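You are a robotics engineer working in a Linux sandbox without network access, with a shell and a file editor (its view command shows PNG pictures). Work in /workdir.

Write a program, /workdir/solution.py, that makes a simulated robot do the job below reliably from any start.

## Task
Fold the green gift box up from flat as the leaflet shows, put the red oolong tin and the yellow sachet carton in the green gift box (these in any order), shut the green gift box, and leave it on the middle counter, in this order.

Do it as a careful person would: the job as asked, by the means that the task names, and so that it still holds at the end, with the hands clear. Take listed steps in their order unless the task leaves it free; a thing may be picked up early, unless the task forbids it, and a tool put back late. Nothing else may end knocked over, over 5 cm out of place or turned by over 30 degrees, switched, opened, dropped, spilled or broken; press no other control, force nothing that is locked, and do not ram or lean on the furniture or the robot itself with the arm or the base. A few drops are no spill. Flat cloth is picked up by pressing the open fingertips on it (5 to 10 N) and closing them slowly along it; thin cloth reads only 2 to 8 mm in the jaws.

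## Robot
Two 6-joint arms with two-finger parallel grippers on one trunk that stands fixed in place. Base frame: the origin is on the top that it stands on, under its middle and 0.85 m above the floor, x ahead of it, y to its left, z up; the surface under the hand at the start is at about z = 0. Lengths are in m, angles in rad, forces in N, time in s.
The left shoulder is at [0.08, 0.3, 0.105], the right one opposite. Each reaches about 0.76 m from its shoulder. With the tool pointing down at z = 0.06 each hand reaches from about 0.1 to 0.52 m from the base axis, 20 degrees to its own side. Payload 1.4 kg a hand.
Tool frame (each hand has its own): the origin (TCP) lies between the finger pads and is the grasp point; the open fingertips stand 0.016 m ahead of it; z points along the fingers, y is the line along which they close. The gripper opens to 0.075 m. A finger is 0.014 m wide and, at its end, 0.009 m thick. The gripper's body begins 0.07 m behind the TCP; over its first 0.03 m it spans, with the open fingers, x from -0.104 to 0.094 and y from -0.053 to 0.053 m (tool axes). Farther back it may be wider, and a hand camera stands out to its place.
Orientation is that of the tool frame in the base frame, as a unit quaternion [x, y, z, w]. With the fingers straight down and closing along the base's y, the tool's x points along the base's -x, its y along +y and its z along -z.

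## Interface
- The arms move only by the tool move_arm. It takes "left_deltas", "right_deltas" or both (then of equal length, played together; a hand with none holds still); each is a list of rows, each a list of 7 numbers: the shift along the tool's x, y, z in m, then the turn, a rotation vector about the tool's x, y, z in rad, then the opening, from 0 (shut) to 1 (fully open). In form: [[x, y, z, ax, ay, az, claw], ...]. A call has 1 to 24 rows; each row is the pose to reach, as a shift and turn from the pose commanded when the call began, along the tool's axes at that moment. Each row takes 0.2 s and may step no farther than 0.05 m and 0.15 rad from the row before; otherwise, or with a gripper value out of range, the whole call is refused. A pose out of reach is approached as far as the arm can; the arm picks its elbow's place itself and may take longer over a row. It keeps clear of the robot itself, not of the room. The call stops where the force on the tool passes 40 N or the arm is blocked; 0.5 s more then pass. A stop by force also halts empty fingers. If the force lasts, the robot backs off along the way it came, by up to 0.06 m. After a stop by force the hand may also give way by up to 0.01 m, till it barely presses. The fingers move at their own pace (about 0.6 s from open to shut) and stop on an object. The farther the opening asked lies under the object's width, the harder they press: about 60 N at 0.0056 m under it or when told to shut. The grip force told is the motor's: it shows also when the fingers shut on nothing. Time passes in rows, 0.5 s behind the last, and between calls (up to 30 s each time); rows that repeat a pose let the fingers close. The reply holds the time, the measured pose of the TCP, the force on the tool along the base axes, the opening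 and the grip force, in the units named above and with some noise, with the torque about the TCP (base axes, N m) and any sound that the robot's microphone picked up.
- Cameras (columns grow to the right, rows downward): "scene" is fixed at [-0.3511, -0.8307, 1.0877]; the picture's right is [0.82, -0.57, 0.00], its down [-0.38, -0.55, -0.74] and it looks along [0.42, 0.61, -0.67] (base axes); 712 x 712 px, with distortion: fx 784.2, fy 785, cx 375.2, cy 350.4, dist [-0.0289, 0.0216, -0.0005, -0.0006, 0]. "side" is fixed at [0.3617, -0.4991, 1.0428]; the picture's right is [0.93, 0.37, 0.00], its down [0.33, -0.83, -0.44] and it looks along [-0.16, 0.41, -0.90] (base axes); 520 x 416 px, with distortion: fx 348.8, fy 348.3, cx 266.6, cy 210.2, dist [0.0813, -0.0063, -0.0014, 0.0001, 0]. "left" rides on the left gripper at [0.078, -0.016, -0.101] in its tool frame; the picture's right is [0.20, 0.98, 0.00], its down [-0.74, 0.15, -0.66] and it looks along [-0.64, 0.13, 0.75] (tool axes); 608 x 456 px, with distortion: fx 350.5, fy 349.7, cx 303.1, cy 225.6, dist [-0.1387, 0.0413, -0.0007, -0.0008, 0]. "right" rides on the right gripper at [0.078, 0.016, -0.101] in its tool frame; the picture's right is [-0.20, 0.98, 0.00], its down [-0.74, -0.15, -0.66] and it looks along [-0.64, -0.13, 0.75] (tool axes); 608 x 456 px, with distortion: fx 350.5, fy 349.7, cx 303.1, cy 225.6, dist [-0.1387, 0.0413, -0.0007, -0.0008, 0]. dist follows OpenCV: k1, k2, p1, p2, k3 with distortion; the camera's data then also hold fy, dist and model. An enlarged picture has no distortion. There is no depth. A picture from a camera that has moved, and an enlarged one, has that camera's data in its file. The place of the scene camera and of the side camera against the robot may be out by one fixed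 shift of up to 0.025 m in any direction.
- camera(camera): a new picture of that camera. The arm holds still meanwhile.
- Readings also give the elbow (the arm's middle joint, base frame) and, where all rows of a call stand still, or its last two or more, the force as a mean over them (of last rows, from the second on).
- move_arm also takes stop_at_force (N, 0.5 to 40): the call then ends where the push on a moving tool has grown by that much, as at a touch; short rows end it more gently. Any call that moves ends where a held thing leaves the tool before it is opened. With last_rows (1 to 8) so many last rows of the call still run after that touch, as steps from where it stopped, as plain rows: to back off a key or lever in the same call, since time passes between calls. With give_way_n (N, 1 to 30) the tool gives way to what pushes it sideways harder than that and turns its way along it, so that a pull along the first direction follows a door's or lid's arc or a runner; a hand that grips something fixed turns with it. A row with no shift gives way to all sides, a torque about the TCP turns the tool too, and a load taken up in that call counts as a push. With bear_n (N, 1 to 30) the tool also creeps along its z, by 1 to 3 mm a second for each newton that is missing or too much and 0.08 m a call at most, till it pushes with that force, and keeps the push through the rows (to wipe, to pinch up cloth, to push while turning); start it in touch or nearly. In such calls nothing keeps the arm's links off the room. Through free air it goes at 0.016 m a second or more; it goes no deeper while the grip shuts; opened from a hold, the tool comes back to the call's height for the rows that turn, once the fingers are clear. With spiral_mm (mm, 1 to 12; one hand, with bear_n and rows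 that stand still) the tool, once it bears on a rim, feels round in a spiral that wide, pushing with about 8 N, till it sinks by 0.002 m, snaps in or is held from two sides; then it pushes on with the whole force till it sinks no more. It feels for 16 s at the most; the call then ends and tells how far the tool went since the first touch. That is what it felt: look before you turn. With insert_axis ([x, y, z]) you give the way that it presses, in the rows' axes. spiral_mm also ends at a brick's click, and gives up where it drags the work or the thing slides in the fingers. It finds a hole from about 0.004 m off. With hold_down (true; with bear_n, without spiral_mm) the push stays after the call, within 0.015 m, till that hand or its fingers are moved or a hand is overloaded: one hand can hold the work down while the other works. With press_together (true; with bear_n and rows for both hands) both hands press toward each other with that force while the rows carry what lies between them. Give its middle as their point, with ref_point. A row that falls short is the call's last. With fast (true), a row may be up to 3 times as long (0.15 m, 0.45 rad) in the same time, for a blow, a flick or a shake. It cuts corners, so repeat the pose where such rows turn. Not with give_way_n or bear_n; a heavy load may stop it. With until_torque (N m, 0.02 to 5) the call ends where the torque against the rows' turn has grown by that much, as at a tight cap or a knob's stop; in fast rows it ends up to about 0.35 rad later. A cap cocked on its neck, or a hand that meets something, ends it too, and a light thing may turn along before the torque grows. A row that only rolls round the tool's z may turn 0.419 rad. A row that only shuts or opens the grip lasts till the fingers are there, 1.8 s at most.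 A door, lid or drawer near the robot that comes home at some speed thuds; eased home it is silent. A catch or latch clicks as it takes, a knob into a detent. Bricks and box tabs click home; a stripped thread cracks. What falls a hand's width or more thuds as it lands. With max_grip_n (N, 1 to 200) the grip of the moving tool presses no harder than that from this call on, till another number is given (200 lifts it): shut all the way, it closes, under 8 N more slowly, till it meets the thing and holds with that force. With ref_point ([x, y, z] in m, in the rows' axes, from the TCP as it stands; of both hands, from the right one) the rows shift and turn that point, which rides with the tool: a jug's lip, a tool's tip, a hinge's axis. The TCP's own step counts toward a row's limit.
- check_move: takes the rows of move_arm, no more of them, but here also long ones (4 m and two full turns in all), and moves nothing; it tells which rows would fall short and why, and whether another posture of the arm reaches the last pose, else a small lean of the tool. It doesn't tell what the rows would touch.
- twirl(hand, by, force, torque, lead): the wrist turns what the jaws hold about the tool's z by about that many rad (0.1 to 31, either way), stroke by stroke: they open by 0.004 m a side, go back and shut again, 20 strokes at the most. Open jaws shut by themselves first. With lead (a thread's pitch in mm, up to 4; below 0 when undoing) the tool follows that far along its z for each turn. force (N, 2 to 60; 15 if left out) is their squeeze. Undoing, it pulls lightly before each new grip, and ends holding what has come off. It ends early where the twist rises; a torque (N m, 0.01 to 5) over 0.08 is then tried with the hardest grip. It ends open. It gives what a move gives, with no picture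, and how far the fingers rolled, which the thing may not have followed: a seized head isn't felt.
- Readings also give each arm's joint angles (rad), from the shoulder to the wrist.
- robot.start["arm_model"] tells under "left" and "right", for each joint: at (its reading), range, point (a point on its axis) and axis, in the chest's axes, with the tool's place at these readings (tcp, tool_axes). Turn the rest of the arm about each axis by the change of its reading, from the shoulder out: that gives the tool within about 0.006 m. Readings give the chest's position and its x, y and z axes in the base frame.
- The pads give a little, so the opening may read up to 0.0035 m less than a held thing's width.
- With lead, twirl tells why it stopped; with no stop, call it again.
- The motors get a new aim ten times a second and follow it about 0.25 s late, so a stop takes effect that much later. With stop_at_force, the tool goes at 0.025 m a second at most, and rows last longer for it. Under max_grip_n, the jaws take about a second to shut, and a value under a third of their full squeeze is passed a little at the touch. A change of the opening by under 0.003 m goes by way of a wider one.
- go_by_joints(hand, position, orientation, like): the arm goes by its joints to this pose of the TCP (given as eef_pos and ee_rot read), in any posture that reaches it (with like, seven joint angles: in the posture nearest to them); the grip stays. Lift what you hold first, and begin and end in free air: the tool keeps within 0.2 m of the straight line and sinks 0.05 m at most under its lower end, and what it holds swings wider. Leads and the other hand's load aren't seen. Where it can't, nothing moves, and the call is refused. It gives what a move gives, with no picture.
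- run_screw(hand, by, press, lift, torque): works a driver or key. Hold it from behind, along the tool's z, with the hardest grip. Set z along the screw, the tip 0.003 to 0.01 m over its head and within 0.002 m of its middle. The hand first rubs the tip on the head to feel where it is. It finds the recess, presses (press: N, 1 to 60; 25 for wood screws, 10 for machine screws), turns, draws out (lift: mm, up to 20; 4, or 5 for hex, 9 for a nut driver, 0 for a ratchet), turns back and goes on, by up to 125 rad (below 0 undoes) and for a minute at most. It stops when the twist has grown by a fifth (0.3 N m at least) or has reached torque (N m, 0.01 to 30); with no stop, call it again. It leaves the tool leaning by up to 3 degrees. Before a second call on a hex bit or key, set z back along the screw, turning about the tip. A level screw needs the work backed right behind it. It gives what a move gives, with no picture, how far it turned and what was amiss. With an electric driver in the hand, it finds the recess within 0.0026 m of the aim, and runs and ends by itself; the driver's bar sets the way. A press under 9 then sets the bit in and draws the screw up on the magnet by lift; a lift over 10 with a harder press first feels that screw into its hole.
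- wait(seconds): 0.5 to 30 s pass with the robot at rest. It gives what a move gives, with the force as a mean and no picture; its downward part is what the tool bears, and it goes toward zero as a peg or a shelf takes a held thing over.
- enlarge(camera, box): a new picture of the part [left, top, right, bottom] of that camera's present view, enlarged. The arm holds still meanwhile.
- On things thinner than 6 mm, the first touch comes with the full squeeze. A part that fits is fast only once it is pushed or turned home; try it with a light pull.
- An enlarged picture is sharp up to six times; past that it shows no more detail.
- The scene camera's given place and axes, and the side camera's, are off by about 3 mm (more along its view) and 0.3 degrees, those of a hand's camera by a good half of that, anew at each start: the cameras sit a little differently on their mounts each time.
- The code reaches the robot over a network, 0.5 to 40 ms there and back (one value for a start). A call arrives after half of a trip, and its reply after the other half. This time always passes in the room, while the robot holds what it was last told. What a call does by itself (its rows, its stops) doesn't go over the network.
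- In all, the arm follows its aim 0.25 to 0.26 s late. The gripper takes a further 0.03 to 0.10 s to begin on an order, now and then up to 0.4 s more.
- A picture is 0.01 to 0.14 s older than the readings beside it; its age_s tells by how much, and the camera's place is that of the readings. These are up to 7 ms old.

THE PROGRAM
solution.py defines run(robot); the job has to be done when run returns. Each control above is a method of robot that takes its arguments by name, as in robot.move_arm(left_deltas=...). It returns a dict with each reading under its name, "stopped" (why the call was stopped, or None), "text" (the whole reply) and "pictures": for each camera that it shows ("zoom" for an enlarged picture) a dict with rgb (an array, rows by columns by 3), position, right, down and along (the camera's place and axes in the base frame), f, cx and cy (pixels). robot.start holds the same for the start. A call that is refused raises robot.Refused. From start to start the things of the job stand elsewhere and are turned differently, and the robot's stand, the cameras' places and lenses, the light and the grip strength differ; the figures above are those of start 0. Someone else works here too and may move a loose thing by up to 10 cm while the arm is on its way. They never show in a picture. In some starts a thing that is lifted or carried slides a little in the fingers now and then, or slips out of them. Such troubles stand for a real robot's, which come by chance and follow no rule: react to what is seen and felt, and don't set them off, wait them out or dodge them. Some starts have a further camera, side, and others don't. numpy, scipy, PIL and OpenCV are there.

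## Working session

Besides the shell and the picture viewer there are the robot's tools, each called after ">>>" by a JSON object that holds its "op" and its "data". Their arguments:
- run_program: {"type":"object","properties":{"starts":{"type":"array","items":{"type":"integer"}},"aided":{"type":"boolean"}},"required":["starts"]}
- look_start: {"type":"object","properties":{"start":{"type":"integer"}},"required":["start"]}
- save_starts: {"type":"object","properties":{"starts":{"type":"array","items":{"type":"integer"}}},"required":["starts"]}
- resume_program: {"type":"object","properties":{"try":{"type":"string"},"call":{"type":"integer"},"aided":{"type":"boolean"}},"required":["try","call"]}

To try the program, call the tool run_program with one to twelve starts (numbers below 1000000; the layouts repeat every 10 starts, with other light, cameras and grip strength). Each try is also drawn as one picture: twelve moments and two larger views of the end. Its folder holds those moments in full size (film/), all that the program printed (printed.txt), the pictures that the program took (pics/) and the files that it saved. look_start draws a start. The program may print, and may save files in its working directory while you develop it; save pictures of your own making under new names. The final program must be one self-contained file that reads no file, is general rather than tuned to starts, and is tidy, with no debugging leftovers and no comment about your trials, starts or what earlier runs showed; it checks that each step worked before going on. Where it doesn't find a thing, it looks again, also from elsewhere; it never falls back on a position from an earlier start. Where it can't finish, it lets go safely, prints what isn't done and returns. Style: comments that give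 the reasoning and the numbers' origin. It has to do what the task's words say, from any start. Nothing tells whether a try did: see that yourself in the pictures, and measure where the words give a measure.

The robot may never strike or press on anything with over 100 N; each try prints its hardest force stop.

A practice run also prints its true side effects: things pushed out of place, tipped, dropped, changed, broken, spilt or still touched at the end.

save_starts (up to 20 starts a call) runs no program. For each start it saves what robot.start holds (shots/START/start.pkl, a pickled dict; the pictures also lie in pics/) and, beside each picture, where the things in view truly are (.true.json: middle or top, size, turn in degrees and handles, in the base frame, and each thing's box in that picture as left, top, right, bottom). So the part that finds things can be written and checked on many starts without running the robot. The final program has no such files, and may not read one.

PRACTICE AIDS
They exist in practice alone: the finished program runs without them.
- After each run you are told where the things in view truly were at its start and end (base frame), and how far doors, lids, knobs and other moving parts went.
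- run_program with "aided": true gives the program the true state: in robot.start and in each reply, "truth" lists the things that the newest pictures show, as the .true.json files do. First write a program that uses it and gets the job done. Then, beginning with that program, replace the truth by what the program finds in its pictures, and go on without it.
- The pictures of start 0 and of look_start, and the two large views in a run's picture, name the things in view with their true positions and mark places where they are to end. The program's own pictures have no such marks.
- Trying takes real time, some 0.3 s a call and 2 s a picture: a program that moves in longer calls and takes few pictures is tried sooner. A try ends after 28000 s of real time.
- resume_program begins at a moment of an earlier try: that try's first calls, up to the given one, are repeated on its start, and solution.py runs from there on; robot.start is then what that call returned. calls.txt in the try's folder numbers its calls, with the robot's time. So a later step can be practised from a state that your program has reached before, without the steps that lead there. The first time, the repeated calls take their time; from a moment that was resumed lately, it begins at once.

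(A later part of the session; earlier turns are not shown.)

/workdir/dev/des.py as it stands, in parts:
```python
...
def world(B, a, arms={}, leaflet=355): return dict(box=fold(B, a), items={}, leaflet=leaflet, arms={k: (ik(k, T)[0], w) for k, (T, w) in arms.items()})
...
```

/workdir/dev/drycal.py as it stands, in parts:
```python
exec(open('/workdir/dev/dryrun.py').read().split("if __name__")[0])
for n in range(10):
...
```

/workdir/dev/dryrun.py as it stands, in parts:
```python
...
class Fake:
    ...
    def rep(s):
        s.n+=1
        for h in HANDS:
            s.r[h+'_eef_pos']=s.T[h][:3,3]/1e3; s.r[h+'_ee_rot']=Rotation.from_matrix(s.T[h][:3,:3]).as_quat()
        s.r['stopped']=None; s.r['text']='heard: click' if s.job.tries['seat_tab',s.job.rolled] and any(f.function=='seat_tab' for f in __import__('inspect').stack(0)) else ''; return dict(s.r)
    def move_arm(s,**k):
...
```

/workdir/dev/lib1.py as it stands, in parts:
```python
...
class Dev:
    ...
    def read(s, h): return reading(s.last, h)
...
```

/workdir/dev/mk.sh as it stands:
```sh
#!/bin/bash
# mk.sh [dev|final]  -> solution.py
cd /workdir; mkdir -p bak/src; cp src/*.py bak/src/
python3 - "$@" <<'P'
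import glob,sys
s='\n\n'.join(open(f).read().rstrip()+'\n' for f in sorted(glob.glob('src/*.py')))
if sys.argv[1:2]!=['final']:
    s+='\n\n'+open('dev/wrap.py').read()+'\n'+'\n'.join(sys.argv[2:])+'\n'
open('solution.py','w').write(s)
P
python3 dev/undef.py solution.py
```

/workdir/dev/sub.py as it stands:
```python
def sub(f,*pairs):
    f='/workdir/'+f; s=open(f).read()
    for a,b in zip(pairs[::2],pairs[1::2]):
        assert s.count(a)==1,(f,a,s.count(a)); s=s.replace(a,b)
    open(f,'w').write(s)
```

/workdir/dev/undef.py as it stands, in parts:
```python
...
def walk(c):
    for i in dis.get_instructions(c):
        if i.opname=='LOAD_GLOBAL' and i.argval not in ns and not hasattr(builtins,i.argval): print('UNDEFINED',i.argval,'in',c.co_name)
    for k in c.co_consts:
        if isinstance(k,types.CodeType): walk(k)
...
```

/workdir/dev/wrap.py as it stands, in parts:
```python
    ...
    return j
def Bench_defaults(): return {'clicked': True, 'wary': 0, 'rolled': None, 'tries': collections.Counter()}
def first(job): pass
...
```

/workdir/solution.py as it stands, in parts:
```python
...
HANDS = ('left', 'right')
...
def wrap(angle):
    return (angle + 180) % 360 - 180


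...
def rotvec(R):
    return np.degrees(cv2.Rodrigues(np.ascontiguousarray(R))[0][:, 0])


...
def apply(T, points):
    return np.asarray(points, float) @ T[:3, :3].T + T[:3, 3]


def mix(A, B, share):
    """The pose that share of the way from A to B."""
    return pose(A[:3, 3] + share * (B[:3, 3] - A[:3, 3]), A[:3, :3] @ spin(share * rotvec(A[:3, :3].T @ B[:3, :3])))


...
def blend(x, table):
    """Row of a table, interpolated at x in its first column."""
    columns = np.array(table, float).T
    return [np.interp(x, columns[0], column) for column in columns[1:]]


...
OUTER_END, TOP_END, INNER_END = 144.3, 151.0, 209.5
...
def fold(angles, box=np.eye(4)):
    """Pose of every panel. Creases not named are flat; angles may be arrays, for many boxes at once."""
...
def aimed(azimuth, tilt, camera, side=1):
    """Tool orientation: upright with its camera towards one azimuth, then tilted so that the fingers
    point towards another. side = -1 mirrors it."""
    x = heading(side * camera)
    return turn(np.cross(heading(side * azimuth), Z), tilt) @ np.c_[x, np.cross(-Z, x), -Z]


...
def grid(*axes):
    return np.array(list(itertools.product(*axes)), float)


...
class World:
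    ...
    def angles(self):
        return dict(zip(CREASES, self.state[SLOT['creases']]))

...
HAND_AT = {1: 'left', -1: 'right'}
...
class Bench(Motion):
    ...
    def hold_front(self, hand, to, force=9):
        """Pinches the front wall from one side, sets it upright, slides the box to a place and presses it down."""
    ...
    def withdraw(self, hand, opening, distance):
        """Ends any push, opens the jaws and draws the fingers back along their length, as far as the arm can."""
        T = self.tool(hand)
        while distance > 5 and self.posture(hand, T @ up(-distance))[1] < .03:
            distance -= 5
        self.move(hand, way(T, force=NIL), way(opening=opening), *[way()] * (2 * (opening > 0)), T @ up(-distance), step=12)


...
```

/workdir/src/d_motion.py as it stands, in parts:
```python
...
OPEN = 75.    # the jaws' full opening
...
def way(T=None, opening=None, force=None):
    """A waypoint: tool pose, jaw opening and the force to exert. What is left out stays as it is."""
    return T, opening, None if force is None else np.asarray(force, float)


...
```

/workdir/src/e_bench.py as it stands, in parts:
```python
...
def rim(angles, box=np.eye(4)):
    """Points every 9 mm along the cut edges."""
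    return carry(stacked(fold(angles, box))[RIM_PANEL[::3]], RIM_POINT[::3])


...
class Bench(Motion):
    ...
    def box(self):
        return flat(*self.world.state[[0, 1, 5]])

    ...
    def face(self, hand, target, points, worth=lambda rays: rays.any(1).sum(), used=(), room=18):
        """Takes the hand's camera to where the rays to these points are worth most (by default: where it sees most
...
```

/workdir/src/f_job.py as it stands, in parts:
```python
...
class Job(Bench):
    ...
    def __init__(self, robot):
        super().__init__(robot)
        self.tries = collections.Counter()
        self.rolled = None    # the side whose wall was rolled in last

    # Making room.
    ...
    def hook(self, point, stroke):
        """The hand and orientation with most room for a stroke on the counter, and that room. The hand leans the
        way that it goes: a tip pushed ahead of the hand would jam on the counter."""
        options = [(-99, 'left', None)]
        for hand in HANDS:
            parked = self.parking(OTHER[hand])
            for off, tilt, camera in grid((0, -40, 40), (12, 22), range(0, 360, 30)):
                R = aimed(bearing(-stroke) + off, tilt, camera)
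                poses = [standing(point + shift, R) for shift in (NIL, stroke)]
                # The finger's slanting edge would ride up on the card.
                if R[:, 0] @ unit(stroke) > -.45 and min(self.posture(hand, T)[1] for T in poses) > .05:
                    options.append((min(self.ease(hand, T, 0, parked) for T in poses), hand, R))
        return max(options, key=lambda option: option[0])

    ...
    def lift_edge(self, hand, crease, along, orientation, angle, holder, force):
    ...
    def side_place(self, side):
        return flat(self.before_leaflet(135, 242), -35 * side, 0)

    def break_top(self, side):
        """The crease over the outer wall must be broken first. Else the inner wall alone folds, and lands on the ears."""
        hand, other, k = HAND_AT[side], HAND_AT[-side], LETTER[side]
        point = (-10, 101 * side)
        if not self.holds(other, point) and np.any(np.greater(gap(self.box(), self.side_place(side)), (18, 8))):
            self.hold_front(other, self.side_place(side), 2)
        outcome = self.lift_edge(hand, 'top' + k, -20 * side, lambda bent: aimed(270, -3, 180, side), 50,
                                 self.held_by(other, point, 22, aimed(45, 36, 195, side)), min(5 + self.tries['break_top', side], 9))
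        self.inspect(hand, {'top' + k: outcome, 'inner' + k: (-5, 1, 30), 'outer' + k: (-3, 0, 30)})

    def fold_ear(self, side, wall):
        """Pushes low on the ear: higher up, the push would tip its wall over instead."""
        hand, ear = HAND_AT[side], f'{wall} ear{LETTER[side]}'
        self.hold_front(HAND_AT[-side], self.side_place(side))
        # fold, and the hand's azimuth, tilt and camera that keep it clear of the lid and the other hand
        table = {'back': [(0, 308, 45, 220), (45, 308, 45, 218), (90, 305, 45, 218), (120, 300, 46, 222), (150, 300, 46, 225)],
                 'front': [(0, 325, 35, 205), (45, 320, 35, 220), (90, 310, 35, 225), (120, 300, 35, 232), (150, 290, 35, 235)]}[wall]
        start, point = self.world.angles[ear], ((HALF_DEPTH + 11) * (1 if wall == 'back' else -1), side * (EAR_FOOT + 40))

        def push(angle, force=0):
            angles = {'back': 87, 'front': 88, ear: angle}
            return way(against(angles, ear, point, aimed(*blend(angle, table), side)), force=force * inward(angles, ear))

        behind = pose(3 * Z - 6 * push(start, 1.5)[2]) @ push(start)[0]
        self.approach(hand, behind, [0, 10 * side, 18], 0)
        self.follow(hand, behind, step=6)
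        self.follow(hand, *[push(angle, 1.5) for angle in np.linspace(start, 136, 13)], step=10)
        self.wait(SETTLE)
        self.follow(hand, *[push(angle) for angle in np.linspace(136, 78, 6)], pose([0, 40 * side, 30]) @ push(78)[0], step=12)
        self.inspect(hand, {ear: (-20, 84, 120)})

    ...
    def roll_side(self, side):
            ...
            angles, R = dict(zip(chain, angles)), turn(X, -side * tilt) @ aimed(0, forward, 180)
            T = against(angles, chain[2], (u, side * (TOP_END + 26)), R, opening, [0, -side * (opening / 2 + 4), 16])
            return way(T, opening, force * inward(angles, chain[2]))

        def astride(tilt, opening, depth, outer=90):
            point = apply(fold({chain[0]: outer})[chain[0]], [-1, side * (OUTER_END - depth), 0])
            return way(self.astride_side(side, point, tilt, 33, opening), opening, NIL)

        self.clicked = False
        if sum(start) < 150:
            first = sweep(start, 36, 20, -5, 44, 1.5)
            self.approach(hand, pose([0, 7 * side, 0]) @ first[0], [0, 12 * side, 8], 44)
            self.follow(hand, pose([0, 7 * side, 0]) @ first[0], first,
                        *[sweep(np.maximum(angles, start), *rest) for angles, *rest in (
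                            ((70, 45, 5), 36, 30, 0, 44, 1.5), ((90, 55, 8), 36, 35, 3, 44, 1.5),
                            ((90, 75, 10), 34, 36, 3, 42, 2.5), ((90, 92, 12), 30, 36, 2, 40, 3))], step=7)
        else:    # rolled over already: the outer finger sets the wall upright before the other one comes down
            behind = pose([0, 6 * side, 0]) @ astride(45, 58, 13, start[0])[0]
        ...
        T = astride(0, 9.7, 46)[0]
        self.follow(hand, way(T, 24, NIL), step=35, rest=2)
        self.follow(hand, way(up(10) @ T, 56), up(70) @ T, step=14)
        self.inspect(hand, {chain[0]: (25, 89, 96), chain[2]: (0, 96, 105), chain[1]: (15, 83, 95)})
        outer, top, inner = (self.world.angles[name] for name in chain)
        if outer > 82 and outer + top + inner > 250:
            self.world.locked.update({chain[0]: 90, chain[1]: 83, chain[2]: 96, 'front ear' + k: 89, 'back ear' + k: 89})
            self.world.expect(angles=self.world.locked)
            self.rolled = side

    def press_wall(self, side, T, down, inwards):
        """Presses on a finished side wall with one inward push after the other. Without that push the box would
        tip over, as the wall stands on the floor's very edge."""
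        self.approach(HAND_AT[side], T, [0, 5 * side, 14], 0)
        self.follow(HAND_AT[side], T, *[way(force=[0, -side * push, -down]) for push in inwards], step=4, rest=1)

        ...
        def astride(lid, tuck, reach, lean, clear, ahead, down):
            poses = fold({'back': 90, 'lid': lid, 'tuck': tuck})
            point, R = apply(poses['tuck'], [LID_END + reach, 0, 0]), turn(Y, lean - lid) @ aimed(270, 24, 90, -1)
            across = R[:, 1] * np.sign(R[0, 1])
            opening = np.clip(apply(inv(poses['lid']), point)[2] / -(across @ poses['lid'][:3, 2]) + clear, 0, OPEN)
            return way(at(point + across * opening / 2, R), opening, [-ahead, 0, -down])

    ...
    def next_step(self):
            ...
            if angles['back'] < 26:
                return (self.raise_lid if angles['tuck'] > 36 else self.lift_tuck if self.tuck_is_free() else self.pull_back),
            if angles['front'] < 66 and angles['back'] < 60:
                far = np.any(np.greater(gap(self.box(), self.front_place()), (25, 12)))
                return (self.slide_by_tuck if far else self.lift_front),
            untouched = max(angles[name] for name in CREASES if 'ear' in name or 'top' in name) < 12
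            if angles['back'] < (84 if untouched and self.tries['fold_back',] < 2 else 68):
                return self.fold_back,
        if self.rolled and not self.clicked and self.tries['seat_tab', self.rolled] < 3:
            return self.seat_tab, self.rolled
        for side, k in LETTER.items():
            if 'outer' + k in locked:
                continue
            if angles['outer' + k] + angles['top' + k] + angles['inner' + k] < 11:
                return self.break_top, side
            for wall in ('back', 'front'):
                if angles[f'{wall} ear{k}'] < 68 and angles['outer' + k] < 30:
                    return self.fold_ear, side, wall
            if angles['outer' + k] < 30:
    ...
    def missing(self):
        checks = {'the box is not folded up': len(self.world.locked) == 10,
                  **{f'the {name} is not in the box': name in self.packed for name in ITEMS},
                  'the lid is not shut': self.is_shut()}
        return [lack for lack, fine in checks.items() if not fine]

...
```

```bash
cd /workdir; cat src/a_geometry.py; cat dev/undef.py
```

```text
"""Folds the green gift box, packs the red tin and the yellow carton, and shuts the box.

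Lengths are in mm, forces in N, angles in degrees (joint angles in rad); poses are 4 x 4 matrices.

The program keeps a model of the box (its pose and sixteen creases) and fits it to pictures after
every step. The same fit calibrates the cameras and the arms, whose readings alone are several
degrees off. What the model shows decides the next step, so a step that failed is done again.
"""
import collections
import contextlib
import copy
import itertools
import re

import cv2
import numpy as np
from scipy.sparse.csgraph import dijkstra
from scipy.spatial.transform import Rotation


class Trouble(Exception):
    """A step did not go as meant: let go, look, and decide anew."""


class Blocked(Trouble):
    """There is no free way to a pose; nothing has moved."""


# ---------------------------------------------------------------------------------- geometry

X, Y, Z = np.eye(3)
NIL = np.zeros(3)
HANDS = ('left', 'right')
SIGN = {'left': 1, 'right': -1}
OTHER = {'left': 'right', 'right': 'left'}
norm = np.linalg.norm


def unit(v):
    return np.asarray(v, float) / norm(v)


def dot(a, b):
    return np.einsum('...i,...i->...', a, b)


def length(vectors):
    return np.sqrt(dot(vectors, vectors))


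def heading(azimuth):
    return np.array([np.cos(np.radians(azimuth)), np.sin(np.radians(azimuth)), 0])


def bearing(v):
    return np.degrees(np.arctan2(v[1], v[0]))


def wrap(angle):
    return (angle + 180) % 360 - 180


def spin(vector):
    """Rotation matrix of a rotation vector in degrees."""
    return cv2.Rodrigues(np.radians(np.asarray(vector, float)))[0]


def turn(axis, angle):
    return spin(unit(axis) * angle)


def rotvec(R):
    return np.degrees(cv2.Rodrigues(np.ascontiguousarray(R))[0][:, 0])


def pose(p=NIL, R=np.eye(3)):
    T = np.eye(4)
    T[:3, :3], T[:3, 3] = R, p
    return T


def up(z):
    return pose([0, 0, z])


def flat(x, y, yaw):
    return pose([x, y, 0], turn(Z, yaw))


def about(point, vector):
    R = spin(vector)
    return pose(point - R @ point, R)


def inv(T):
    return pose(-T[:3, :3].T @ T[:3, 3], T[:3, :3].T)


def apply(T, points):
    return np.asarray(points, float) @ T[:3, :3].T + T[:3, 3]


def mix(A, B, share):
    """The pose that share of the way from A to B."""
    return pose(A[:3, 3] + share * (B[:3, 3] - A[:3, 3]), A[:3, :3] @ spin(share * rotvec(A[:3, :3].T @ B[:3, :3])))


def gap(A, B):
    """Distance and angle between two poses."""
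    return norm(A[:3, 3] - B[:3, 3]), norm(rotvec(A[:3, :3].T @ B[:3, :3]))


def blend(x, table):
    """Row of a table, interpolated at x in its first column."""
    columns = np.array(table, float).T
    return [np.interp(x, columns[0], column) for column in columns[1:]]


# ---------------------------------------------------------------------------------- the box
# The box's frame lies under the middle of its floor: x (called u) towards the lid, y (v) to the
# left. Panels are outlined where they lie in the flat blank; sizes are measured from pictures of it.
# A crease reads 0 when flat and 90 when the box is finished.

CARD = 3.0
HALF_DEPTH, HALF_WIDTH, HEIGHT = 51.4, 83.3, 61.1
LID_FOOT, LID_END, TUCK_END = 112.5, 212.1, 266.0
EAR_FOOT, WING_FOOT = 80.0, 72.3
OUTER_END, TOP_END, INNER_END = 144.3, 151.0, 209.5
LETTER = {1: 'L', -1: 'R'}


def _panels():
    """name: (parent, a point on the crease, outline)"""
    def both(half):
        return half + [(u, -v) for u, v in half[::-1]]

    def strip(u0, u1, v):
        return both([(u0, v), (u1, v)])

    notch = [(11 * np.cos(a) - LID_FOOT, 11 * np.sin(a)) for a in np.radians([15, 45, 70, 90])]
    tuck = [(LID_END, 67), (246, 67), (253.7, 65.5), (260.1, 61.1), (264.5, 54.7), (TUCK_END, 47)]
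    ear = [(54.5, EAR_FOOT), (54.5, 123), (58.5, 127.3), (93.5, 127.3), (108, 103), (109.7, EAR_FOOT)]
    wing = [(114, WING_FOOT), (118, 87), (127, 100), (140, 112), (155.5, 122.5), (185.5, 122.5), (204, WING_FOOT)]
    outer = [(-52, HALF_WIDTH), (-52, OUTER_END), (52, OUTER_END), (52, HALF_WIDTH)]
    top = [(-48.5, OUTER_END), (-48.5, TOP_END), (48.5, TOP_END), (48.5, OUTER_END)]
    inner = [(-48.2, TOP_END), (-45, INNER_END), (-10, INNER_END), (-8, 212.5), (8, 212.5), (10, INNER_END),
             (45, INNER_END), (48.2, TOP_END)]
    panels = {'floor': (None, None, strip(-HALF_DEPTH, HALF_DEPTH, HALF_WIDTH)),
              'front': ('floor', (-HALF_DEPTH, 0), both(notch + [(-LID_FOOT, EAR_FOOT), (-HALF_DEPTH, EAR_FOOT)])),
              'back': ('floor', (HALF_DEPTH, 0), strip(HALF_DEPTH, LID_FOOT, EAR_FOOT)),
              'lid': ('back', (LID_FOOT, 0), strip(LID_FOOT, LID_END, WING_FOOT)),
              'tuck': ('lid', (LID_END, 0), both(tuck))}
    for s, k in LETTER.items():
        for name, parent, v, outline in (('front ear', 'front', EAR_FOOT, [(-u, v) for u, v in ear]),
                                         ('back ear', 'back', EAR_FOOT, ear), ('wing', 'lid', WING_FOOT, wing),
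                                         ('outer', 'floor', HALF_WIDTH, outer), ('top', 'outer' + k, OUTER_END, top),
                                         ('inner', 'top' + k, TOP_END, inner)):
            panels[name + k] = (parent, (0, s * v), [(u, s * w) for u, w in outline])
    return panels


PANELS = _panels()
NAMES = list(PANELS)
CREASES = NAMES[1:]


def _hinge(name):
    """A point on the crease (at mid-thickness), its axis, and the way from it to the panel's free end."""
    point = np.array([*PANELS[name][1], CARD / 2])
    out = np.sign([point[0], point[1], 0])
    return point, np.cross(out, Z), out


def _twist(point, axis):
    A = np.zeros((4, 4))
    A[:3, :3] = np.cross(np.eye(3), axis)
    A[:3, 3] = np.cross(point, axis)
    return A


def _hangs_on(panel, crease):
    return panel is not None and (panel == crease or _hangs_on(PANELS[panel][0], crease))


HINGE = {name: _hinge(name) for name in CREASES}
TWIST = {name: _twist(*HINGE[name][:2]) for name in CREASES}
HANGS_ON = np.array([[_hangs_on(panel, crease) for crease in CREASES] for panel in NAMES])


def fold(angles, box=np.eye(4)):
    """Pose of every panel. Creases not named are flat; angles may be arrays, for many boxes at once."""
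    poses = {'floor': box}
    for name in CREASES:
        a, A = np.radians(angles.get(name, 0))[..., None, None], TWIST[name]
        poses[name] = poses[PANELS[name][0]] @ (np.eye(4) + np.sin(a) * A + (1 - np.cos(a)) * (A @ A))
    return poses


def _map():
    """Which panel lies where in the blank, four cells to the mm, with 80 mm of margin."""
    cells = np.full((620 * 4, 560 * 4), 255, np.uint8)
    for i, name in enumerate(NAMES):
        corners = (np.array(PANELS[name][2]) + [200, 310]) * 4 - .5
        cv2.fillPoly(cells, [np.round(corners * 16).astype(np.int32)], i, shift=4)
    return cells


PANEL_MAP = _map()
OUTSIDE = np.array([cv2.distanceTransform((PANEL_MAP[2::4, 2::4] != i).astype(np.uint8), cv2.DIST_L2, 5)
                    for i in range(len(NAMES))])


def lookup(cells, u, v, per_mm=1):
    rows = np.clip((v + 310) * per_mm, 0, cells.shape[0] - 1).astype(int)
    return cells[rows, np.clip((u + 200) * per_mm, 0, cells.shape[1] - 1).astype(int)]


def cast(poses, eye, rays, names=NAMES):
    """What each ray meets first: distance, panel number (-1: none), and whether it is a face, not a cut edge."""
    far, who, face = np.full(len(rays), np.inf), np.full(len(rays), -1), np.zeros(len(rays), bool)
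    for name in names:
        i, start, way = NAMES.index(name), apply(inv(poses[name]), eye), rays @ poses[name][:3, :3]
        for z, out in ((CARD, 1), (0, -1)):
            t = (z - start[2]) / np.where(abs(way[:, 2]) < 1e-9, 1e-9, way[:, 2])
            near = np.flatnonzero((t > 0) & (t < far))
            near = near[lookup(PANEL_MAP, start[0] + t[near] * way[near, 0], start[1] + t[near] * way[near, 1], 4) == i]
            far[near], who[near], face[near] = t[near], i, (start[2] - z) * out > 0
    return far, who, face


RIM_STEP = 3.0


def _rims():
    """Points along the cut edges: panel number, place, and the way out of the panel."""
    rows = []
    for i, name in enumerate(NAMES):
        outline = np.array(PANELS[name][2], float)
        for a, b in zip(outline, np.roll(outline, -1, 0)):
            count = int(norm(b - a) / RIM_STEP) - 1
            for share in (np.arange(count) + 1) / (count + 1):
                p, along = a + share * (b - a), unit(b - a)
                for out in ([-along[1], along[0]], [along[1], -along[0]]):
                    if lookup(PANEL_MAP, *(p + .8 * np.array(out)), 4) == 255:
                        rows.append([i, *p, CARD / 2, *out, 0])
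    rows = np.array(rows)
    return rows[:, 0].astype(int), rows[:, 1:4], rows[:, 4:]


def _folds():
    """Points along the creases: panel number, its parent's number, place, and the crease's axis."""
    rows = []
    for name in CREASES:
        point, axis, out = HINGE[name]
        corners = np.c_[PANELS[name][2], np.zeros(len(PANELS[name][2]))]
        ends = corners[abs((corners - point) @ out) < .1] @ axis
        for along in np.arange(ends.min() + RIM_STEP, ends.max() - RIM_STEP, RIM_STEP):
            rows.append([NAMES.index(name), NAMES.index(PANELS[name][0]), *point + along * axis, *axis])
    rows = np.array(rows)
    return rows[:, 0].astype(int), rows[:, 1].astype(int), rows[:, 2:5], rows[:, 5:]


RIM_PANEL, RIM_POINT, RIM_OUT = _rims()
FOLD_PANEL, FOLD_PARENT, FOLD_POINT, FOLD_AXIS = _folds()


def stacked(poses):
    return np.stack(np.broadcast_arrays(*[poses[name] for name in NAMES]), -3)


def carry(frames, points):
    """Each point, moved by its own frame."""
    return swing(frames, points) + frames[..., :3, 3]


def swing(frames, vectors):
    return np.einsum('...ij,...j->...i', frames[..., :3, :3], vectors)


def _hull(name):
    """Sixteen corners round the panel, for drawing it."""
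    corners = list(cv2.convexHull(np.float32(PANELS[name][2]))[:, 0])
    while len(corners) < 16:
        i = int(np.argmax([norm(corners[k] - corners[k - 1]) for k in range(len(corners))]))
        corners.insert(i, (corners[i] + corners[i - 1]) / 2)
    return np.c_[corners, np.full(16, CARD / 2), np.ones(16)]


HULL = {name: _hull(name) for name in NAMES}


def outlines(poses, names=NAMES):
    """Corners of these panels in the room: boxes x panels x corners x 3."""
    parts = [HULL[name] @ np.swapaxes(poses[name].reshape(-1, 4, 4), 1, 2) for name in names]
    return np.stack(np.broadcast_arrays(*parts), 1)[..., :3]


import sys,dis,builtins,types
src=open(sys.argv[1]).read(); code=compile(src,sys.argv[1],'exec'); ns={'__name__':'x'}; exec(code,ns)
def walk(c):
    for i in dis.get_instructions(c):
        if i.opname=='LOAD_GLOBAL' and i.argval not in ns and not hasattr(builtins,i.argval): print('UNDEFINED',i.argval,'in',c.co_name)
    for k in c.co_consts:
        if isinstance(k,types.CodeType): walk(k)
walk(code); print('built')
```

```bash
cd /workdir; python3 - <<'P'
exec(open('dev/sub.py').read())
sub('src/f_job.py',
"""        self.rolled = None    # the side whose wall was rolled in last
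""","""        self.unheard = set()    # the sides that stand, but whose tabs have not clicked
""",
"""        self.clicked = False
        if sum(start) < 150:""","""        if sum(start) < 250:
            self.clicked = False
        if sum(start) < 150:""",
"""            self.rolled = side
""","""            if not self.clicked:
                self.unheard.add(side)
""",
"""        self.hold_front(HAND_AT[-side], self.side_place(side))
        self.press_wall(side, T, 22, (3, 6, 2, 6, 3))
        self.withdraw(HAND_AT[side], 0, 22)
""","""        self.hold_front(HAND_AT[-side], self.side_place(side))
        if not self.clicked:
            self.press_wall(side, T, 22, (3, 6, 2, 6, 3))
            self.withdraw(HAND_AT[side], 0, 22)
        if self.clicked:
            self.unheard.remove(side)
""",
"""        if self.rolled and not self.clicked and self.tries['seat_tab', self.rolled] < 3:
            return self.seat_tab, self.rolled
""","""        for side in self.unheard:
            if self.tries['seat_tab', side] < 3:
                return self.seat_tab, side
""",
"""len(self.world.locked) == 10,
""","""len(self.world.locked) == 10, 'a tab was not heard to lock': not self.unheard,
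""")
sub('dev/wrap.py',"'rolled': None","'unheard': set()")
sub('dev/dryrun.py',"s.job.tries['seat_tab',s.job.rolled] and ","","f.function=='seat_tab'","f.function=='press_wall'")
P
dev/mk.sh final; awk 'length>135 {print FILENAME": "FNR": "length}' solution.py; python3 - <<'P'
import re,ast,collections
s=open('/workdir/solution.py').read(); t=ast.parse(s)
names=[n.name for n in ast.walk(t) if isinstance(n,(ast.FunctionDef,ast.ClassDef))]+[x.id for n in t.body if isinstance(n,ast.Assign) for tg in n.targets for x in ast.walk(tg) if isinstance(x,ast.Name)]
c=collections.Counter(re.findall(r'\w+',s))
print([n for n in set(names) if c[n]<2])
for f in ast.walk(t):
    if isinstance(f,ast.FunctionDef):
        st={x.id for x in ast.walk(f) if isinstance(x,ast.Name) and isinstance(x.ctx,ast.Store)}|{a.arg for a in f.args.args}; ld={x.id for x in ast.walk(f) if isinstance(x,ast.Name) and isinstance(x.ctx,ast.Load)}
        u=st-ld-{'_','self'}
        if u: print(f.name,u)
P
OMP_NUM_THREADS=1 python3 dev/dryrun.py 1 | cut -c1-120 | tail -32
```

```text
built
solution.py: 1109: 136
solution.py: 1506: 136
solution.py: 1782: 136
solution.py: 1852: 141
solution.py: 1871: 138
solution.py: 1924: 139
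solution.py: 2254: 138
[]
    right [[23, -23, 129, 48, -19, -33], [63, -6, 116, 42, 16, 29], [86, -9, 117, 70, -4, -64], [18, -1, 117, 71, -32, -
1 bear | 63s 20c 0p cpu4.8 [147, 45, -32] Wr:leaflet=3 
1 set_aside carton | 16s 10c 0p cpu0.8 [147, 45, -32] Wr:carton=-5 
1 pull_back | 17s 7c 6p cpu2.6 [92, 146, -9]  
1 lift_tuck | 28s 15c 9p cpu2.0 [92, 146, -9]  
1 lift_tuck | 15s 7c 6p cpu0.7 [92, 146, -9] Wl:other_arm=7 
1 raise_lid | 46s 20c 11p cpu1.9 [213, 40, -28]  
1 lift_front | 32s 15c 9p cpu1.8 [213, 40, -28]  
1 lift_front | 27s 9c 6p cpu0.8 [213, 40, -28]  
1 fold_back | 48s 18c 11p cpu2.5 [255, 58, 2] Tr:robot=-6 Wr:lid=-6 Wr:robot=-11 Wr:tuck=-15 Wr:wingR=-10 
1 break_top 1 | 44s 21c 14p cpu2.9 [242, -35, 0] Wl:other_arm=7 Wr:front=7 Wr:lid=7 
1 fold_ear 1 back | 31s 14c 11p cpu1.2 [242, -35, 0] Tr:box=5 Wl:innerL=-0 Wl:wingL=6 Wr:front=7 Wr:lid=7 
1 fold_ear 1 front | 15s 6c 6p cpu0.9 [242, -35, 0]  
1 raise_side 1 | 27s 11c 6p cpu1.6 [242, -35, 0] Tl:box=-4 Wl:tuck=7 Wl:wingL=-5 
1 roll_side 1 | 21s 11c 6p cpu1.2 [242, -35, 0] Tl:box=1 Wl:innerL=-11 Wl:other_arm=-5 Wl:other_hand=5 Wl:tuck=-9 
1 seat_tab 1 | 8s 4c 6p cpu0.2 [242, -35, 0]  
1 break_top -1 | 51s 23c 14p cpu4.3 [242, 35, 0] Wl:front=7 Wl:lid=7 Wr:other_arm=7 
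1 fold_ear -1 back | 30s 14c 11p cpu6.0 [242, 35, 0] Tl:box=3 Wl:front=7 Wl:lid=7 Wr:innerR=-0 Wr:wingR=6 
1 fold_ear -1 front | 17s 6c 6p cpu1.3 [242, 35, 0]  
1 raise_side -1 | 29s 12c 6p cpu1.7 [242, 35, 0] Tr:box=-4 Wr:tuck=7 Wr:wingR=-5 
1 roll_side -1 | 29s 13c 6p cpu2.3 [242, 35, 0] Tr:box=1 Wr:innerR=-11 Wr:tuck=-9 
1 seat_tab -1 | 22s 10c 11p cpu2.2 [242, 35, 0]  
1 pack carton | 37s 15c 5p cpu5.1 [242, 35, 0] Wr:carton=-5 
1 pack tin | 26s 11c 5p cpu3.0 [242, 35, 0] Wl:robot=7 Wl:tin=-5 
1 fold_wing 1 | 41s 16c 11p cpu2.0 [235, -20, 0] Wl:wingL=-4 
1 fold_wing 1 | 22s 10c 6p cpu0.6 [235, -20, 0]  
1 fold_wing 1 | 22s 10c 6p cpu0.7 [235, -20, 0]  
1 fold_wing -1 | 45s 19c 11p cpu2.9 [235, 20, 0] Wr:wingR=-4 
1 fold_wing -1 | 21s 10c 6p cpu0.6 [235, 20, 0]  
1 fold_wing -1 | 21s 10c 6p cpu0.6 [235, 20, 0]  
1 shut_lid | 33s 13c 13p cpu1.8 [245, -28, -20] Wl:tuck=-12 Wl:wingL=-7 Wr:tuck=-8 
1 total 900 s 380 calls 230 pics
```

```bash
cd /workdir; awk 'length>132 {print FILENAME": "FNR": "$0}' src/*.py
```

```text
src/d_motion.py: 180:                 deltas[hand + '_deltas'] = [np.r_[T[:3, 3] / 1e3, np.radians(rotvec(T[:3, :3])), np.clip(opening / OPEN, 0, 1)].tolist()
src/d_motion.py: 329:                       orientation=Rotation.from_matrix(arm.sent[:3, :3]).as_quat().tolist(), like=self.reply[hand + '_joint angles'])
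src/e_bench.py: 231:         T = max((standing([*point, CARD], R) for R in orientations), key=lambda T: self.ease(hand, self.box() @ T, 0, force=-force * Z))
src/f_job.py: 84:         self.move(hand, way(level @ standing(apply(B, beside), R), force=-2 * Z), way(first, force=unit(stroke) - 2 * Z), last, rest=2)
src/f_job.py: 140:         holder = self.held_by('right', (160, -35), 25, *[aimed(azimuth, 35, camera) for camera, azimuth in grid((290, 260), (20, 45))])
src/f_job.py: 226:         places = [mix(self.box(), midway, share) for share in (.25, .5, .75, 1)] + [mix(midway, to, share) for share in (.1, .4, .7, 1)]
src/f_job.py: 260:                                  self.held_by(other, point, 22, aimed(45, 36, 195, side)), min(5 + self.tries['break_top', side], 9))
src/f_job.py: 269:                  'front': [(0, 325, 35, 205), (45, 320, 35, 220), (90, 310, 35, 225), (120, 300, 35, 232), (150, 290, 35, 235)]}[wall]
src/f_job.py: 296:             return apply(fold({'outer' + k: angles['outer' + k] * (90 - top) / 70, 'top' + k: top})['inner' + k], [-22, side * INNER_END, 0])
src/f_job.py: 315:         self.follow(hand, *[touch(top, force=np.interp(top, [25, 60, 88], [4, 2.5, 1])) for top in np.linspace(start, 88, 9)[1:]], step=5)
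src/f_job.py: 368:             self.follow(hand, behind, *[astride(45, 58, 13, outer) for outer in np.linspace(start[0], 90, 3)], astride(30, 46, 20), step=6)
src/f_job.py: 467:         G = max((at([x, y * side, 7.5], aimed(yaw, tilt, 180 + yaw, side)) for y, x, yaw in grid((400, 440), (260, 300), (30, 0, 60))),
src/f_job.py: 698:                     used[hand].append(self.face(hand, apply(self.box(), 45 * Z), rim(self.world.angles, self.world.box), used=used[hand]))
```

```bash
cd /workdir; python3 - <<'P'
exec(open('dev/sub.py').read())
sub('src/d_motion.py',
"""                deltas[hand + '_deltas'] = [np.r_[T[:3, 3] / 1e3, np.radians(rotvec(T[:3, :3])), np.clip(opening / OPEN, 0, 1)].tolist()
                                            for T, opening in steps]
""","""                deltas[hand + '_deltas'] = [
                    np.r_[T[:3, 3] / 1e3, np.radians(rotvec(T[:3, :3])), np.clip(opening / OPEN, 0, 1)].tolist()
                    for T, opening in steps]
""",""".as_quat().tolist(), like=self""",""".as_quat().tolist(),
                      like=self""")
sub('src/e_bench.py',"for R in orientations), key=lambda T:","for R in orientations),\n                key=lambda T:")
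sub('src/f_job.py',
"force=-2 * Z), way(first,","force=-2 * Z),\n                  way(first,",
"(160, -35), 25, *[aimed(","(160, -35), 25,\n                              *[aimed(",
"for share in (.25, .5, .75, 1)] + [mix(","for share in (.25, .5, .75, 1)]\n        places += [mix(",
"""        outcome = self.lift_edge(hand, 'top' + k,""","""        force = min(5 + self.tries['break_top', side], 9)    # firmer each time that the finger has slipped
        outcome = self.lift_edge(hand, 'top' + k,""","side)), min(5 + self.tries['break_top', side], 9))","side)), force)",
"(150, 290, 35, 235)]}[wall]","(150, 290, 35, 235)]}","blend(angle, table)","blend(angle, table[wall])",
"""            return apply(fold({'outer' + k: angles['outer' + k] * (90 - top) / 70, 'top' + k: top})['inner' + k], [-22, side * INNER_END, 0])
""","""            poses = fold({'outer' + k: angles['outer' + k] * (90 - top) / 70, 'top' + k: top})
            return apply(poses['inner' + k], [-22, side * INNER_END, 0])
""",
"[4, 2.5, 1])) for top in","[4, 2.5, 1]))\n                            for top in",
"np.linspace(start[0], 90, 3)], astride(","np.linspace(start[0], 90, 3)],\n                        astride(",
"""aimed(yaw, tilt, 180 + yaw, side)) for y, x, yaw in grid((400, 440), (260, 300), (30, 0, 60))),
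                key""","""aimed(yaw, tilt, 180 + yaw, side))
                 for y, x, yaw in grid((400, 440), (260, 300), (30, 0, 60))), key""",
"""            for hand in HANDS:
                with contextlib.suppress(Trouble):
                    used[hand].append(self.face(hand, apply(self.box(), 45 * Z), rim(self.world.angles, self.world.box), used=used[hand]))
""","""            middle, points = apply(self.box(), 45 * Z), rim(self.world.angles, self.world.box)
            for hand in HANDS:
                with contextlib.suppress(Trouble):
                    used[hand].append(self.face(hand, middle, points, used=used[hand]))
""")
P
dev/mk.sh final; OMP_NUM_THREADS=1 python3 dev/dryrun.py 3 9 | grep -E "TROUBLE|total|Error"; cp -r src bak/src_092; cp solution.py bak/final_092.py
```

```text
built
3 total 897 s 378 calls 230 pics
9 total 912 s 389 calls 230 pics
```

>>> {"op": "run_program", "data": {"starts": [140,141,142,143,144,145,146,147,148,149]}}

```text
start 140: the program ran to its end; ended at 987 s after 599 calls; force stops 0; side effects: none; picture: runs/092_start140/film.png
truly, at the start (base frame, m): green gift box middle [0.097, 0.134, 0.002], turned -96.0 degrees; red oolong tin middle [0.303, 0.415, 0.009], turned 27.0 degrees; green gift box inside top [0.101, 0.134, 0.003], turned -96.0 degrees; yellow sachet carton middle [0.279, -0.076, 0.009], turned -88.0 degrees; middle counter top [0.23, 0.12, 0.0], turned -90.0 degrees; gift box leaflet middle [0.501, 0.185, 0.133], turned -90.0 degrees; green gift box left lid wing middle [0.268, 0.211, 0.002], turned to 0.0 degrees (shut 90.0, open 0.0); green gift box tuck flap middle [0.335, 0.11, 0.002], turned to -0.0 degrees (shut 90.0, open 0.0); green gift box left back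 ear middle [0.187, 0.228, 0.002], turned to 0.0 degrees (shut 90.0, open 0.0); green gift box lid middle [0.258, 0.118, 0.002], turned to -0.0 degrees (shut 90.0, open 0.0); green gift box back wall middle [0.179, 0.126, 0.002], turned to -0.0 degrees (shut 90.0, open 0.0); green gift box left inner wall middle [0.115, 0.314, 0.002], turned to -0.0 degrees (shut 90.0, open 0.0); green gift box left wall top middle [0.112, 0.281, 0.002], turned to -0.0 degrees (shut 90.0, open 0.0); green gift box left outer wall middle [0.108, 0.247, 0.002], turned to -0.0 degrees (shut 90.0, open 0.0); green gift box right lid wing middle [0.249, 0.024, 0.002], turned to 0.0 degrees (shut 90.0, open 0.0); white cutlery holder middle [0.444, -0.588, 0.317], turned -88.0 degrees
truly, at the end (base frame, m): green gift box middle [0.249, -0.021, 0.002], turned -108.0 degrees; red oolong tin middle [0.256, -0.024, 0.029], turned -108.0 degrees; green gift box inside top [0.252, -0.022, 0.003], turned -108.0 degrees; yellow sachet carton middle [0.26, -0.02, 0.012], turned -110.0 degrees; middle counter top [0.23, 0.12, 0.0], turned -90.0 degrees; gift box leaflet middle [0.501, 0.185, 0.133], turned -90.0 degrees; green gift box right back ear middle [0.25, -0.105, 0.03], turned to 89.5 degrees (shut 90.0, open 0.0); green gift box right wall top middle [0.223, -0.097, 0.063], turned to 89.1 degrees (shut 90.0, open 0.0); green gift box right outer wall middle [0.222, -0.1, 0.032], turned to 89.5 degrees (shut 90.0, open 0.0); green gift box left wall top middle [0.274, 0.056, 0.063], turned to 84.0 degrees (shut 90.0, open 0.0); green gift box left front ear middle [0.246, 0.065, 0.031], turned to 89.4 degrees (shut 90.0, open 0.0); green gift box right inner wall middle [0.225, -0.093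, 0.033], turned to 90.2 degrees (shut 90.0, open 0.0); green gift box left outer wall middle [0.275, 0.059, 0.032], turned to 89.6 degrees (shut 90.0, open 0.0); green gift box right lid wing middle [0.229, -0.085, 0.038], turned to 101.8 degrees (shut 90.0, open 0.0); green gift box left inner wall middle [0.273, 0.052, 0.034], turned to 95.3 degrees (shut 90.0, open 0.0); green gift box left back ear middle [0.301, 0.047, 0.03], turned to 89.5 degrees (shut 90.0, open 0.0)
truly, parts that move: green gift box left lid wing turns from 90 (shut) to 0 (open) degrees: 0 at the start, -0.6 to 172 on the way, 100.9 at the end; green gift box tuck flap turns from 90 (shut) to 0 (open) degrees: -0 at the start, -0 to 115.1 on the way, 88.2 at the end; green gift box left back ear turns from 90 (shut) to 0 (open) degrees: 0 at the start, -34.8 to 143.5 on the way, 89.5 at the end; green gift box lid turns from 90 (shut) to 0 (open) degrees: -0 at the start, -2.6 to 91.4 on the way, 91.4 at the end; green gift box back wall turns from 90 (shut) to 0 (open) degrees: -0 at the start, -0 to 150.1 on the way, 91.3 at the end; green gift box left inner wall turns from 90 (shut) to 0 (open) degrees: -0 at the start, -7.3 to 109.3 on the way, 95.3 at the end; green gift box left wall top turns from 90 (shut) to 0 (open) degrees: -0 at the start, -0 to 99.1 on the way, 84 at the end; green gift box left outer wall turns from 90 (shut) to 0 (open) degrees: -0 at the start, -0.3 to 90.3 on the way, 89.6 at the end
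The box is folded, packed and shut.

start 141: the program ran to its end; ended at 986 s after 610 calls; force stops 0; side effects: none; picture: runs/092_start141/film.png
truly, at the start (base frame, m): green gift box middle [0.147, 0.045, 0.002], turned -122.0 degrees; red oolong tin middle [0.187, 0.395, 0.009], turned -172.0 degrees; green gift box inside top [0.15, 0.043, 0.003], turned -122.0 degrees; yellow sachet carton middle [0.318, -0.242, 0.009], turned 147.0 degrees; middle counter top [0.23, 0.02, 0.0], turned -90.0 degrees; green gift box tuck flap middle [0.349, -0.082, 0.002], turned to -0.0 degrees (shut 90.0, open 0.0); green gift box right lid wing middle [0.234, -0.121, 0.002], turned to 0.0 degrees (shut 90.0, open 0.0); green gift box left inner wall middle [0.243, 0.198, 0.002], turned to -0.0 degrees (shut 90.0, open 0.0); green gift box lid middle [0.285, -0.042, 0.002], turned to -0.0 degrees (shut 90.0, open 0.0); green gift box left wall top middle [0.226, 0.17, 0.002], turned to -0.0 degrees (shut 90.0, open 0.0); green gift box left front ear middle [0.133, 0.175, 0.002], turned to -0.0 degrees (shut 90.0, open 0.0); green gift box left outer wall middle [0.208, 0.141, 0.002], turned to -0.0 degrees (shut 90.0, open 0.0); green gift box right back ear middle [0.161, -0.085, 0.002], turned to 0.0 degrees (shut 90.0, open 0.0); green gift box left lid wing middle [0.335, 0.038, 0.002], turned to 0.0 degrees (shut 90.0, open 0.0); green gift box back wall middle [0.217, 0.001, 0.002], turned to -0.0 degrees (shut 90.0, open 0.0); green gift box left back ear middle [0.27, 0.089, 0.002], turned to 0.0 degrees (shut 90.0, open 0.0)
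truly, at the end (base frame, m): green gift box middle [0.262, -0.016, 0.002], turned -107.0 degrees; red oolong tin middle [0.268, -0.022, 0.029], turned 74.0 degrees; green gift box inside top [0.265, -0.017, 0.003], turned -107.0 degrees; yellow sachet carton middle [0.271, -0.016, 0.012], turned -109.0 degrees; middle counter top [0.23, 0.02, 0.0], turned -90.0 degrees; green gift box right back ear middle [0.265, -0.101, 0.03], turned to 89.5 degrees (shut 90.0, open 0.0); green gift box right wall top middle [0.238, -0.093, 0.062], turned to 92.1 degrees (shut 90.0, open 0.0); green gift box left wall top middle [0.285, 0.06, 0.063], turned to 86.0 degrees (shut 90.0, open 0.0); green gift box left front ear middle [0.257, 0.069, 0.031], turned to 89.4 degrees (shut 90.0, open 0.0); green gift box left outer wall middle [0.286, 0.064, 0.032], turned to 89.6 degrees (shut 90.0, open 0.0); green gift box right outer wall middle [0.237, -0.096, 0.032], turned to 89.6 degrees (shut 90.0, open 0.0); green gift box right inner wall middle [0.239, -0.089, 0.033], turned to 87.2 degrees (shut 90.0, open 0.0); green gift box left inner wall middle [0.284, 0.057, 0.033], turned to 93.3 degrees (shut 90.0, open 0.0); green gift box right lid wing middle [0.243, -0.081, 0.038], turned to 101.2 degrees (shut 90.0, open 0.0); gift box leaflet middle [0.502, 0.108, 0.133], turned -90.0 degrees; green gift box left back ear middle [0.312, 0.052, 0.03], turned to 89.5 degrees (shut 90.0, open 0.0)
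truly, parts that move: green gift box tuck flap turns from 90 (shut) to 0 (open) degrees: -0 at the start, -0 to 115.5 on the way, 88.2 at the end; green gift box right lid wing turns from 90 (shut) to 0 (open) degrees: 0 at the start, -0.9 to 172 on the way, 101.2 at the end; green gift box left inner wall turns from 90 (shut) to 0 (open) degrees: -0 at the start, -7.4 to 110.8 on the way, 93.3 at the end; green gift box lid turns from 90 (shut) to 0 (open) degrees: -0 at the start, -2.5 to 91.4 on the way, 91.4 at the end; green gift box left wall top turns from 90 (shut) to 0 (open) degrees: -0 at the start, -0 to 99.2 on the way, 86 at the end; green gift box left front ear turns from 90 (shut) to 0 (open) degrees: -0 at the start, -11.4 to 136.3 on the way, 89.4 at the end; green gift box left outer wall turns from 90 (shut) to 0 (open) degrees: -0 at the start, -0.6 to 90.3 on the way, 89.6 at the end; green gift box right back ear turns from 90 (shut) to 0 (open) degrees: 0 at the start, -39.2 to 137.8 on the way, 89.5 at the end
The box is folded, packed and shut.

start 142: the program ran to its end; ended at 973 s after 618 calls; force stops 0; side effects: none; picture: runs/092_start142/film.png
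truly, at the start (base frame, m): green gift box middle [0.115, 0.104, 0.002], turned -89.0 degrees; red oolong tin middle [0.262, 0.338, 0.009], turned 163.0 degrees; green gift box inside top [0.119, 0.104, 0.003], turned -89.0 degrees; yellow sachet carton middle [0.218, -0.121, 0.009], turned -13.0 degrees; middle counter top [0.23, 0.02, 0.0], turned -90.0 degrees; green gift box left lid wing middle [0.276, 0.201, 0.002], turned to 0.0 degrees (shut 90.0, open 0.0); gift box leaflet middle [0.498, 0.1, 0.133], turned -90.0 degrees; green gift box tuck flap middle [0.354, 0.108, 0.002], turned to -0.0 degrees (shut 90.0, open 0.0); green gift box left back ear middle [0.194, 0.208, 0.002], turned to 0.0 degrees (shut 90.0, open 0.0); green gift box lid middle [0.278, 0.107, 0.002], turned to -0.0 degrees (shut 90.0, open 0.0); green gift box back wall middle [0.198, 0.105, 0.002], turned to -0.0 degrees (shut 90.0, open 0.0); green gift box left inner wall middle [0.112, 0.284, 0.002], turned to -0.0 degrees (shut 90.0, open 0.0); green gift box left wall top middle [0.113, 0.251, 0.002], turned to -0.0 degrees (shut 90.0, open 0.0); green gift box left outer wall middle [0.113, 0.218, 0.002], turned to -0.0 degrees (shut 90.0, open 0.0); green gift box right lid wing middle [0.28, 0.013, 0.002], turned to 0.0 degrees (shut 90.0, open 0.0); green gift box right inner wall middle [0.119, -0.077, 0.002], turned to -0.0 degrees (shut 90.0, open 0.0)
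truly, at the end (base frame, m): green gift box middle [0.26, -0.022, 0.002], turned -108.0 degrees; red oolong tin middle [0.265, -0.025, 0.029], turned 74.0 degrees; green gift box inside top [0.264, -0.023, 0.003], turned -108.0 degrees; middle counter top [0.23, 0.02, 0.0], turned -90.0 degrees; green gift box right back ear middle [0.262, -0.107, 0.03], turned to 89.5 degrees (shut 90.0, open 0.0); green gift box right wall top middle [0.235, -0.098, 0.062], turned to 92.2 degrees (shut 90.0, open 0.0); green gift box right outer wall middle [0.234, -0.101, 0.032], turned to 89.5 degrees (shut 90.0, open 0.0); green gift box right inner wall middle [0.237, -0.094, 0.033], turned to 87.2 degrees (shut 90.0, open 0.0); green gift box left wall top middle [0.285, 0.054, 0.063], turned to 85.2 degrees (shut 90.0, open 0.0); green gift box left front ear middle [0.256, 0.064, 0.032], turned to 89.4 degrees (shut 90.0, open 0.0); green gift box right lid wing middle [0.24, -0.086, 0.038], turned to 101.2 degrees (shut 90.0, open 0.0); green gift box left outer wall middle [0.286, 0.058, 0.032], turned to 89.6 degrees (shut 90.0, open 0.0); green gift box left inner wall middle [0.284, 0.051, 0.033], turned to 94.1 degrees (shut 90.0, open 0.0); gift box leaflet middle [0.498, 0.1, 0.133], turned -90.0 degrees; green gift box left back ear middle [0.312, 0.046, 0.03], turned to 89.5 degrees (shut 90.0, open 0.0); green gift box left lid wing middle [0.283, 0.042, 0.038], turned to 100.8 degrees (shut 90.0, open 0.0)
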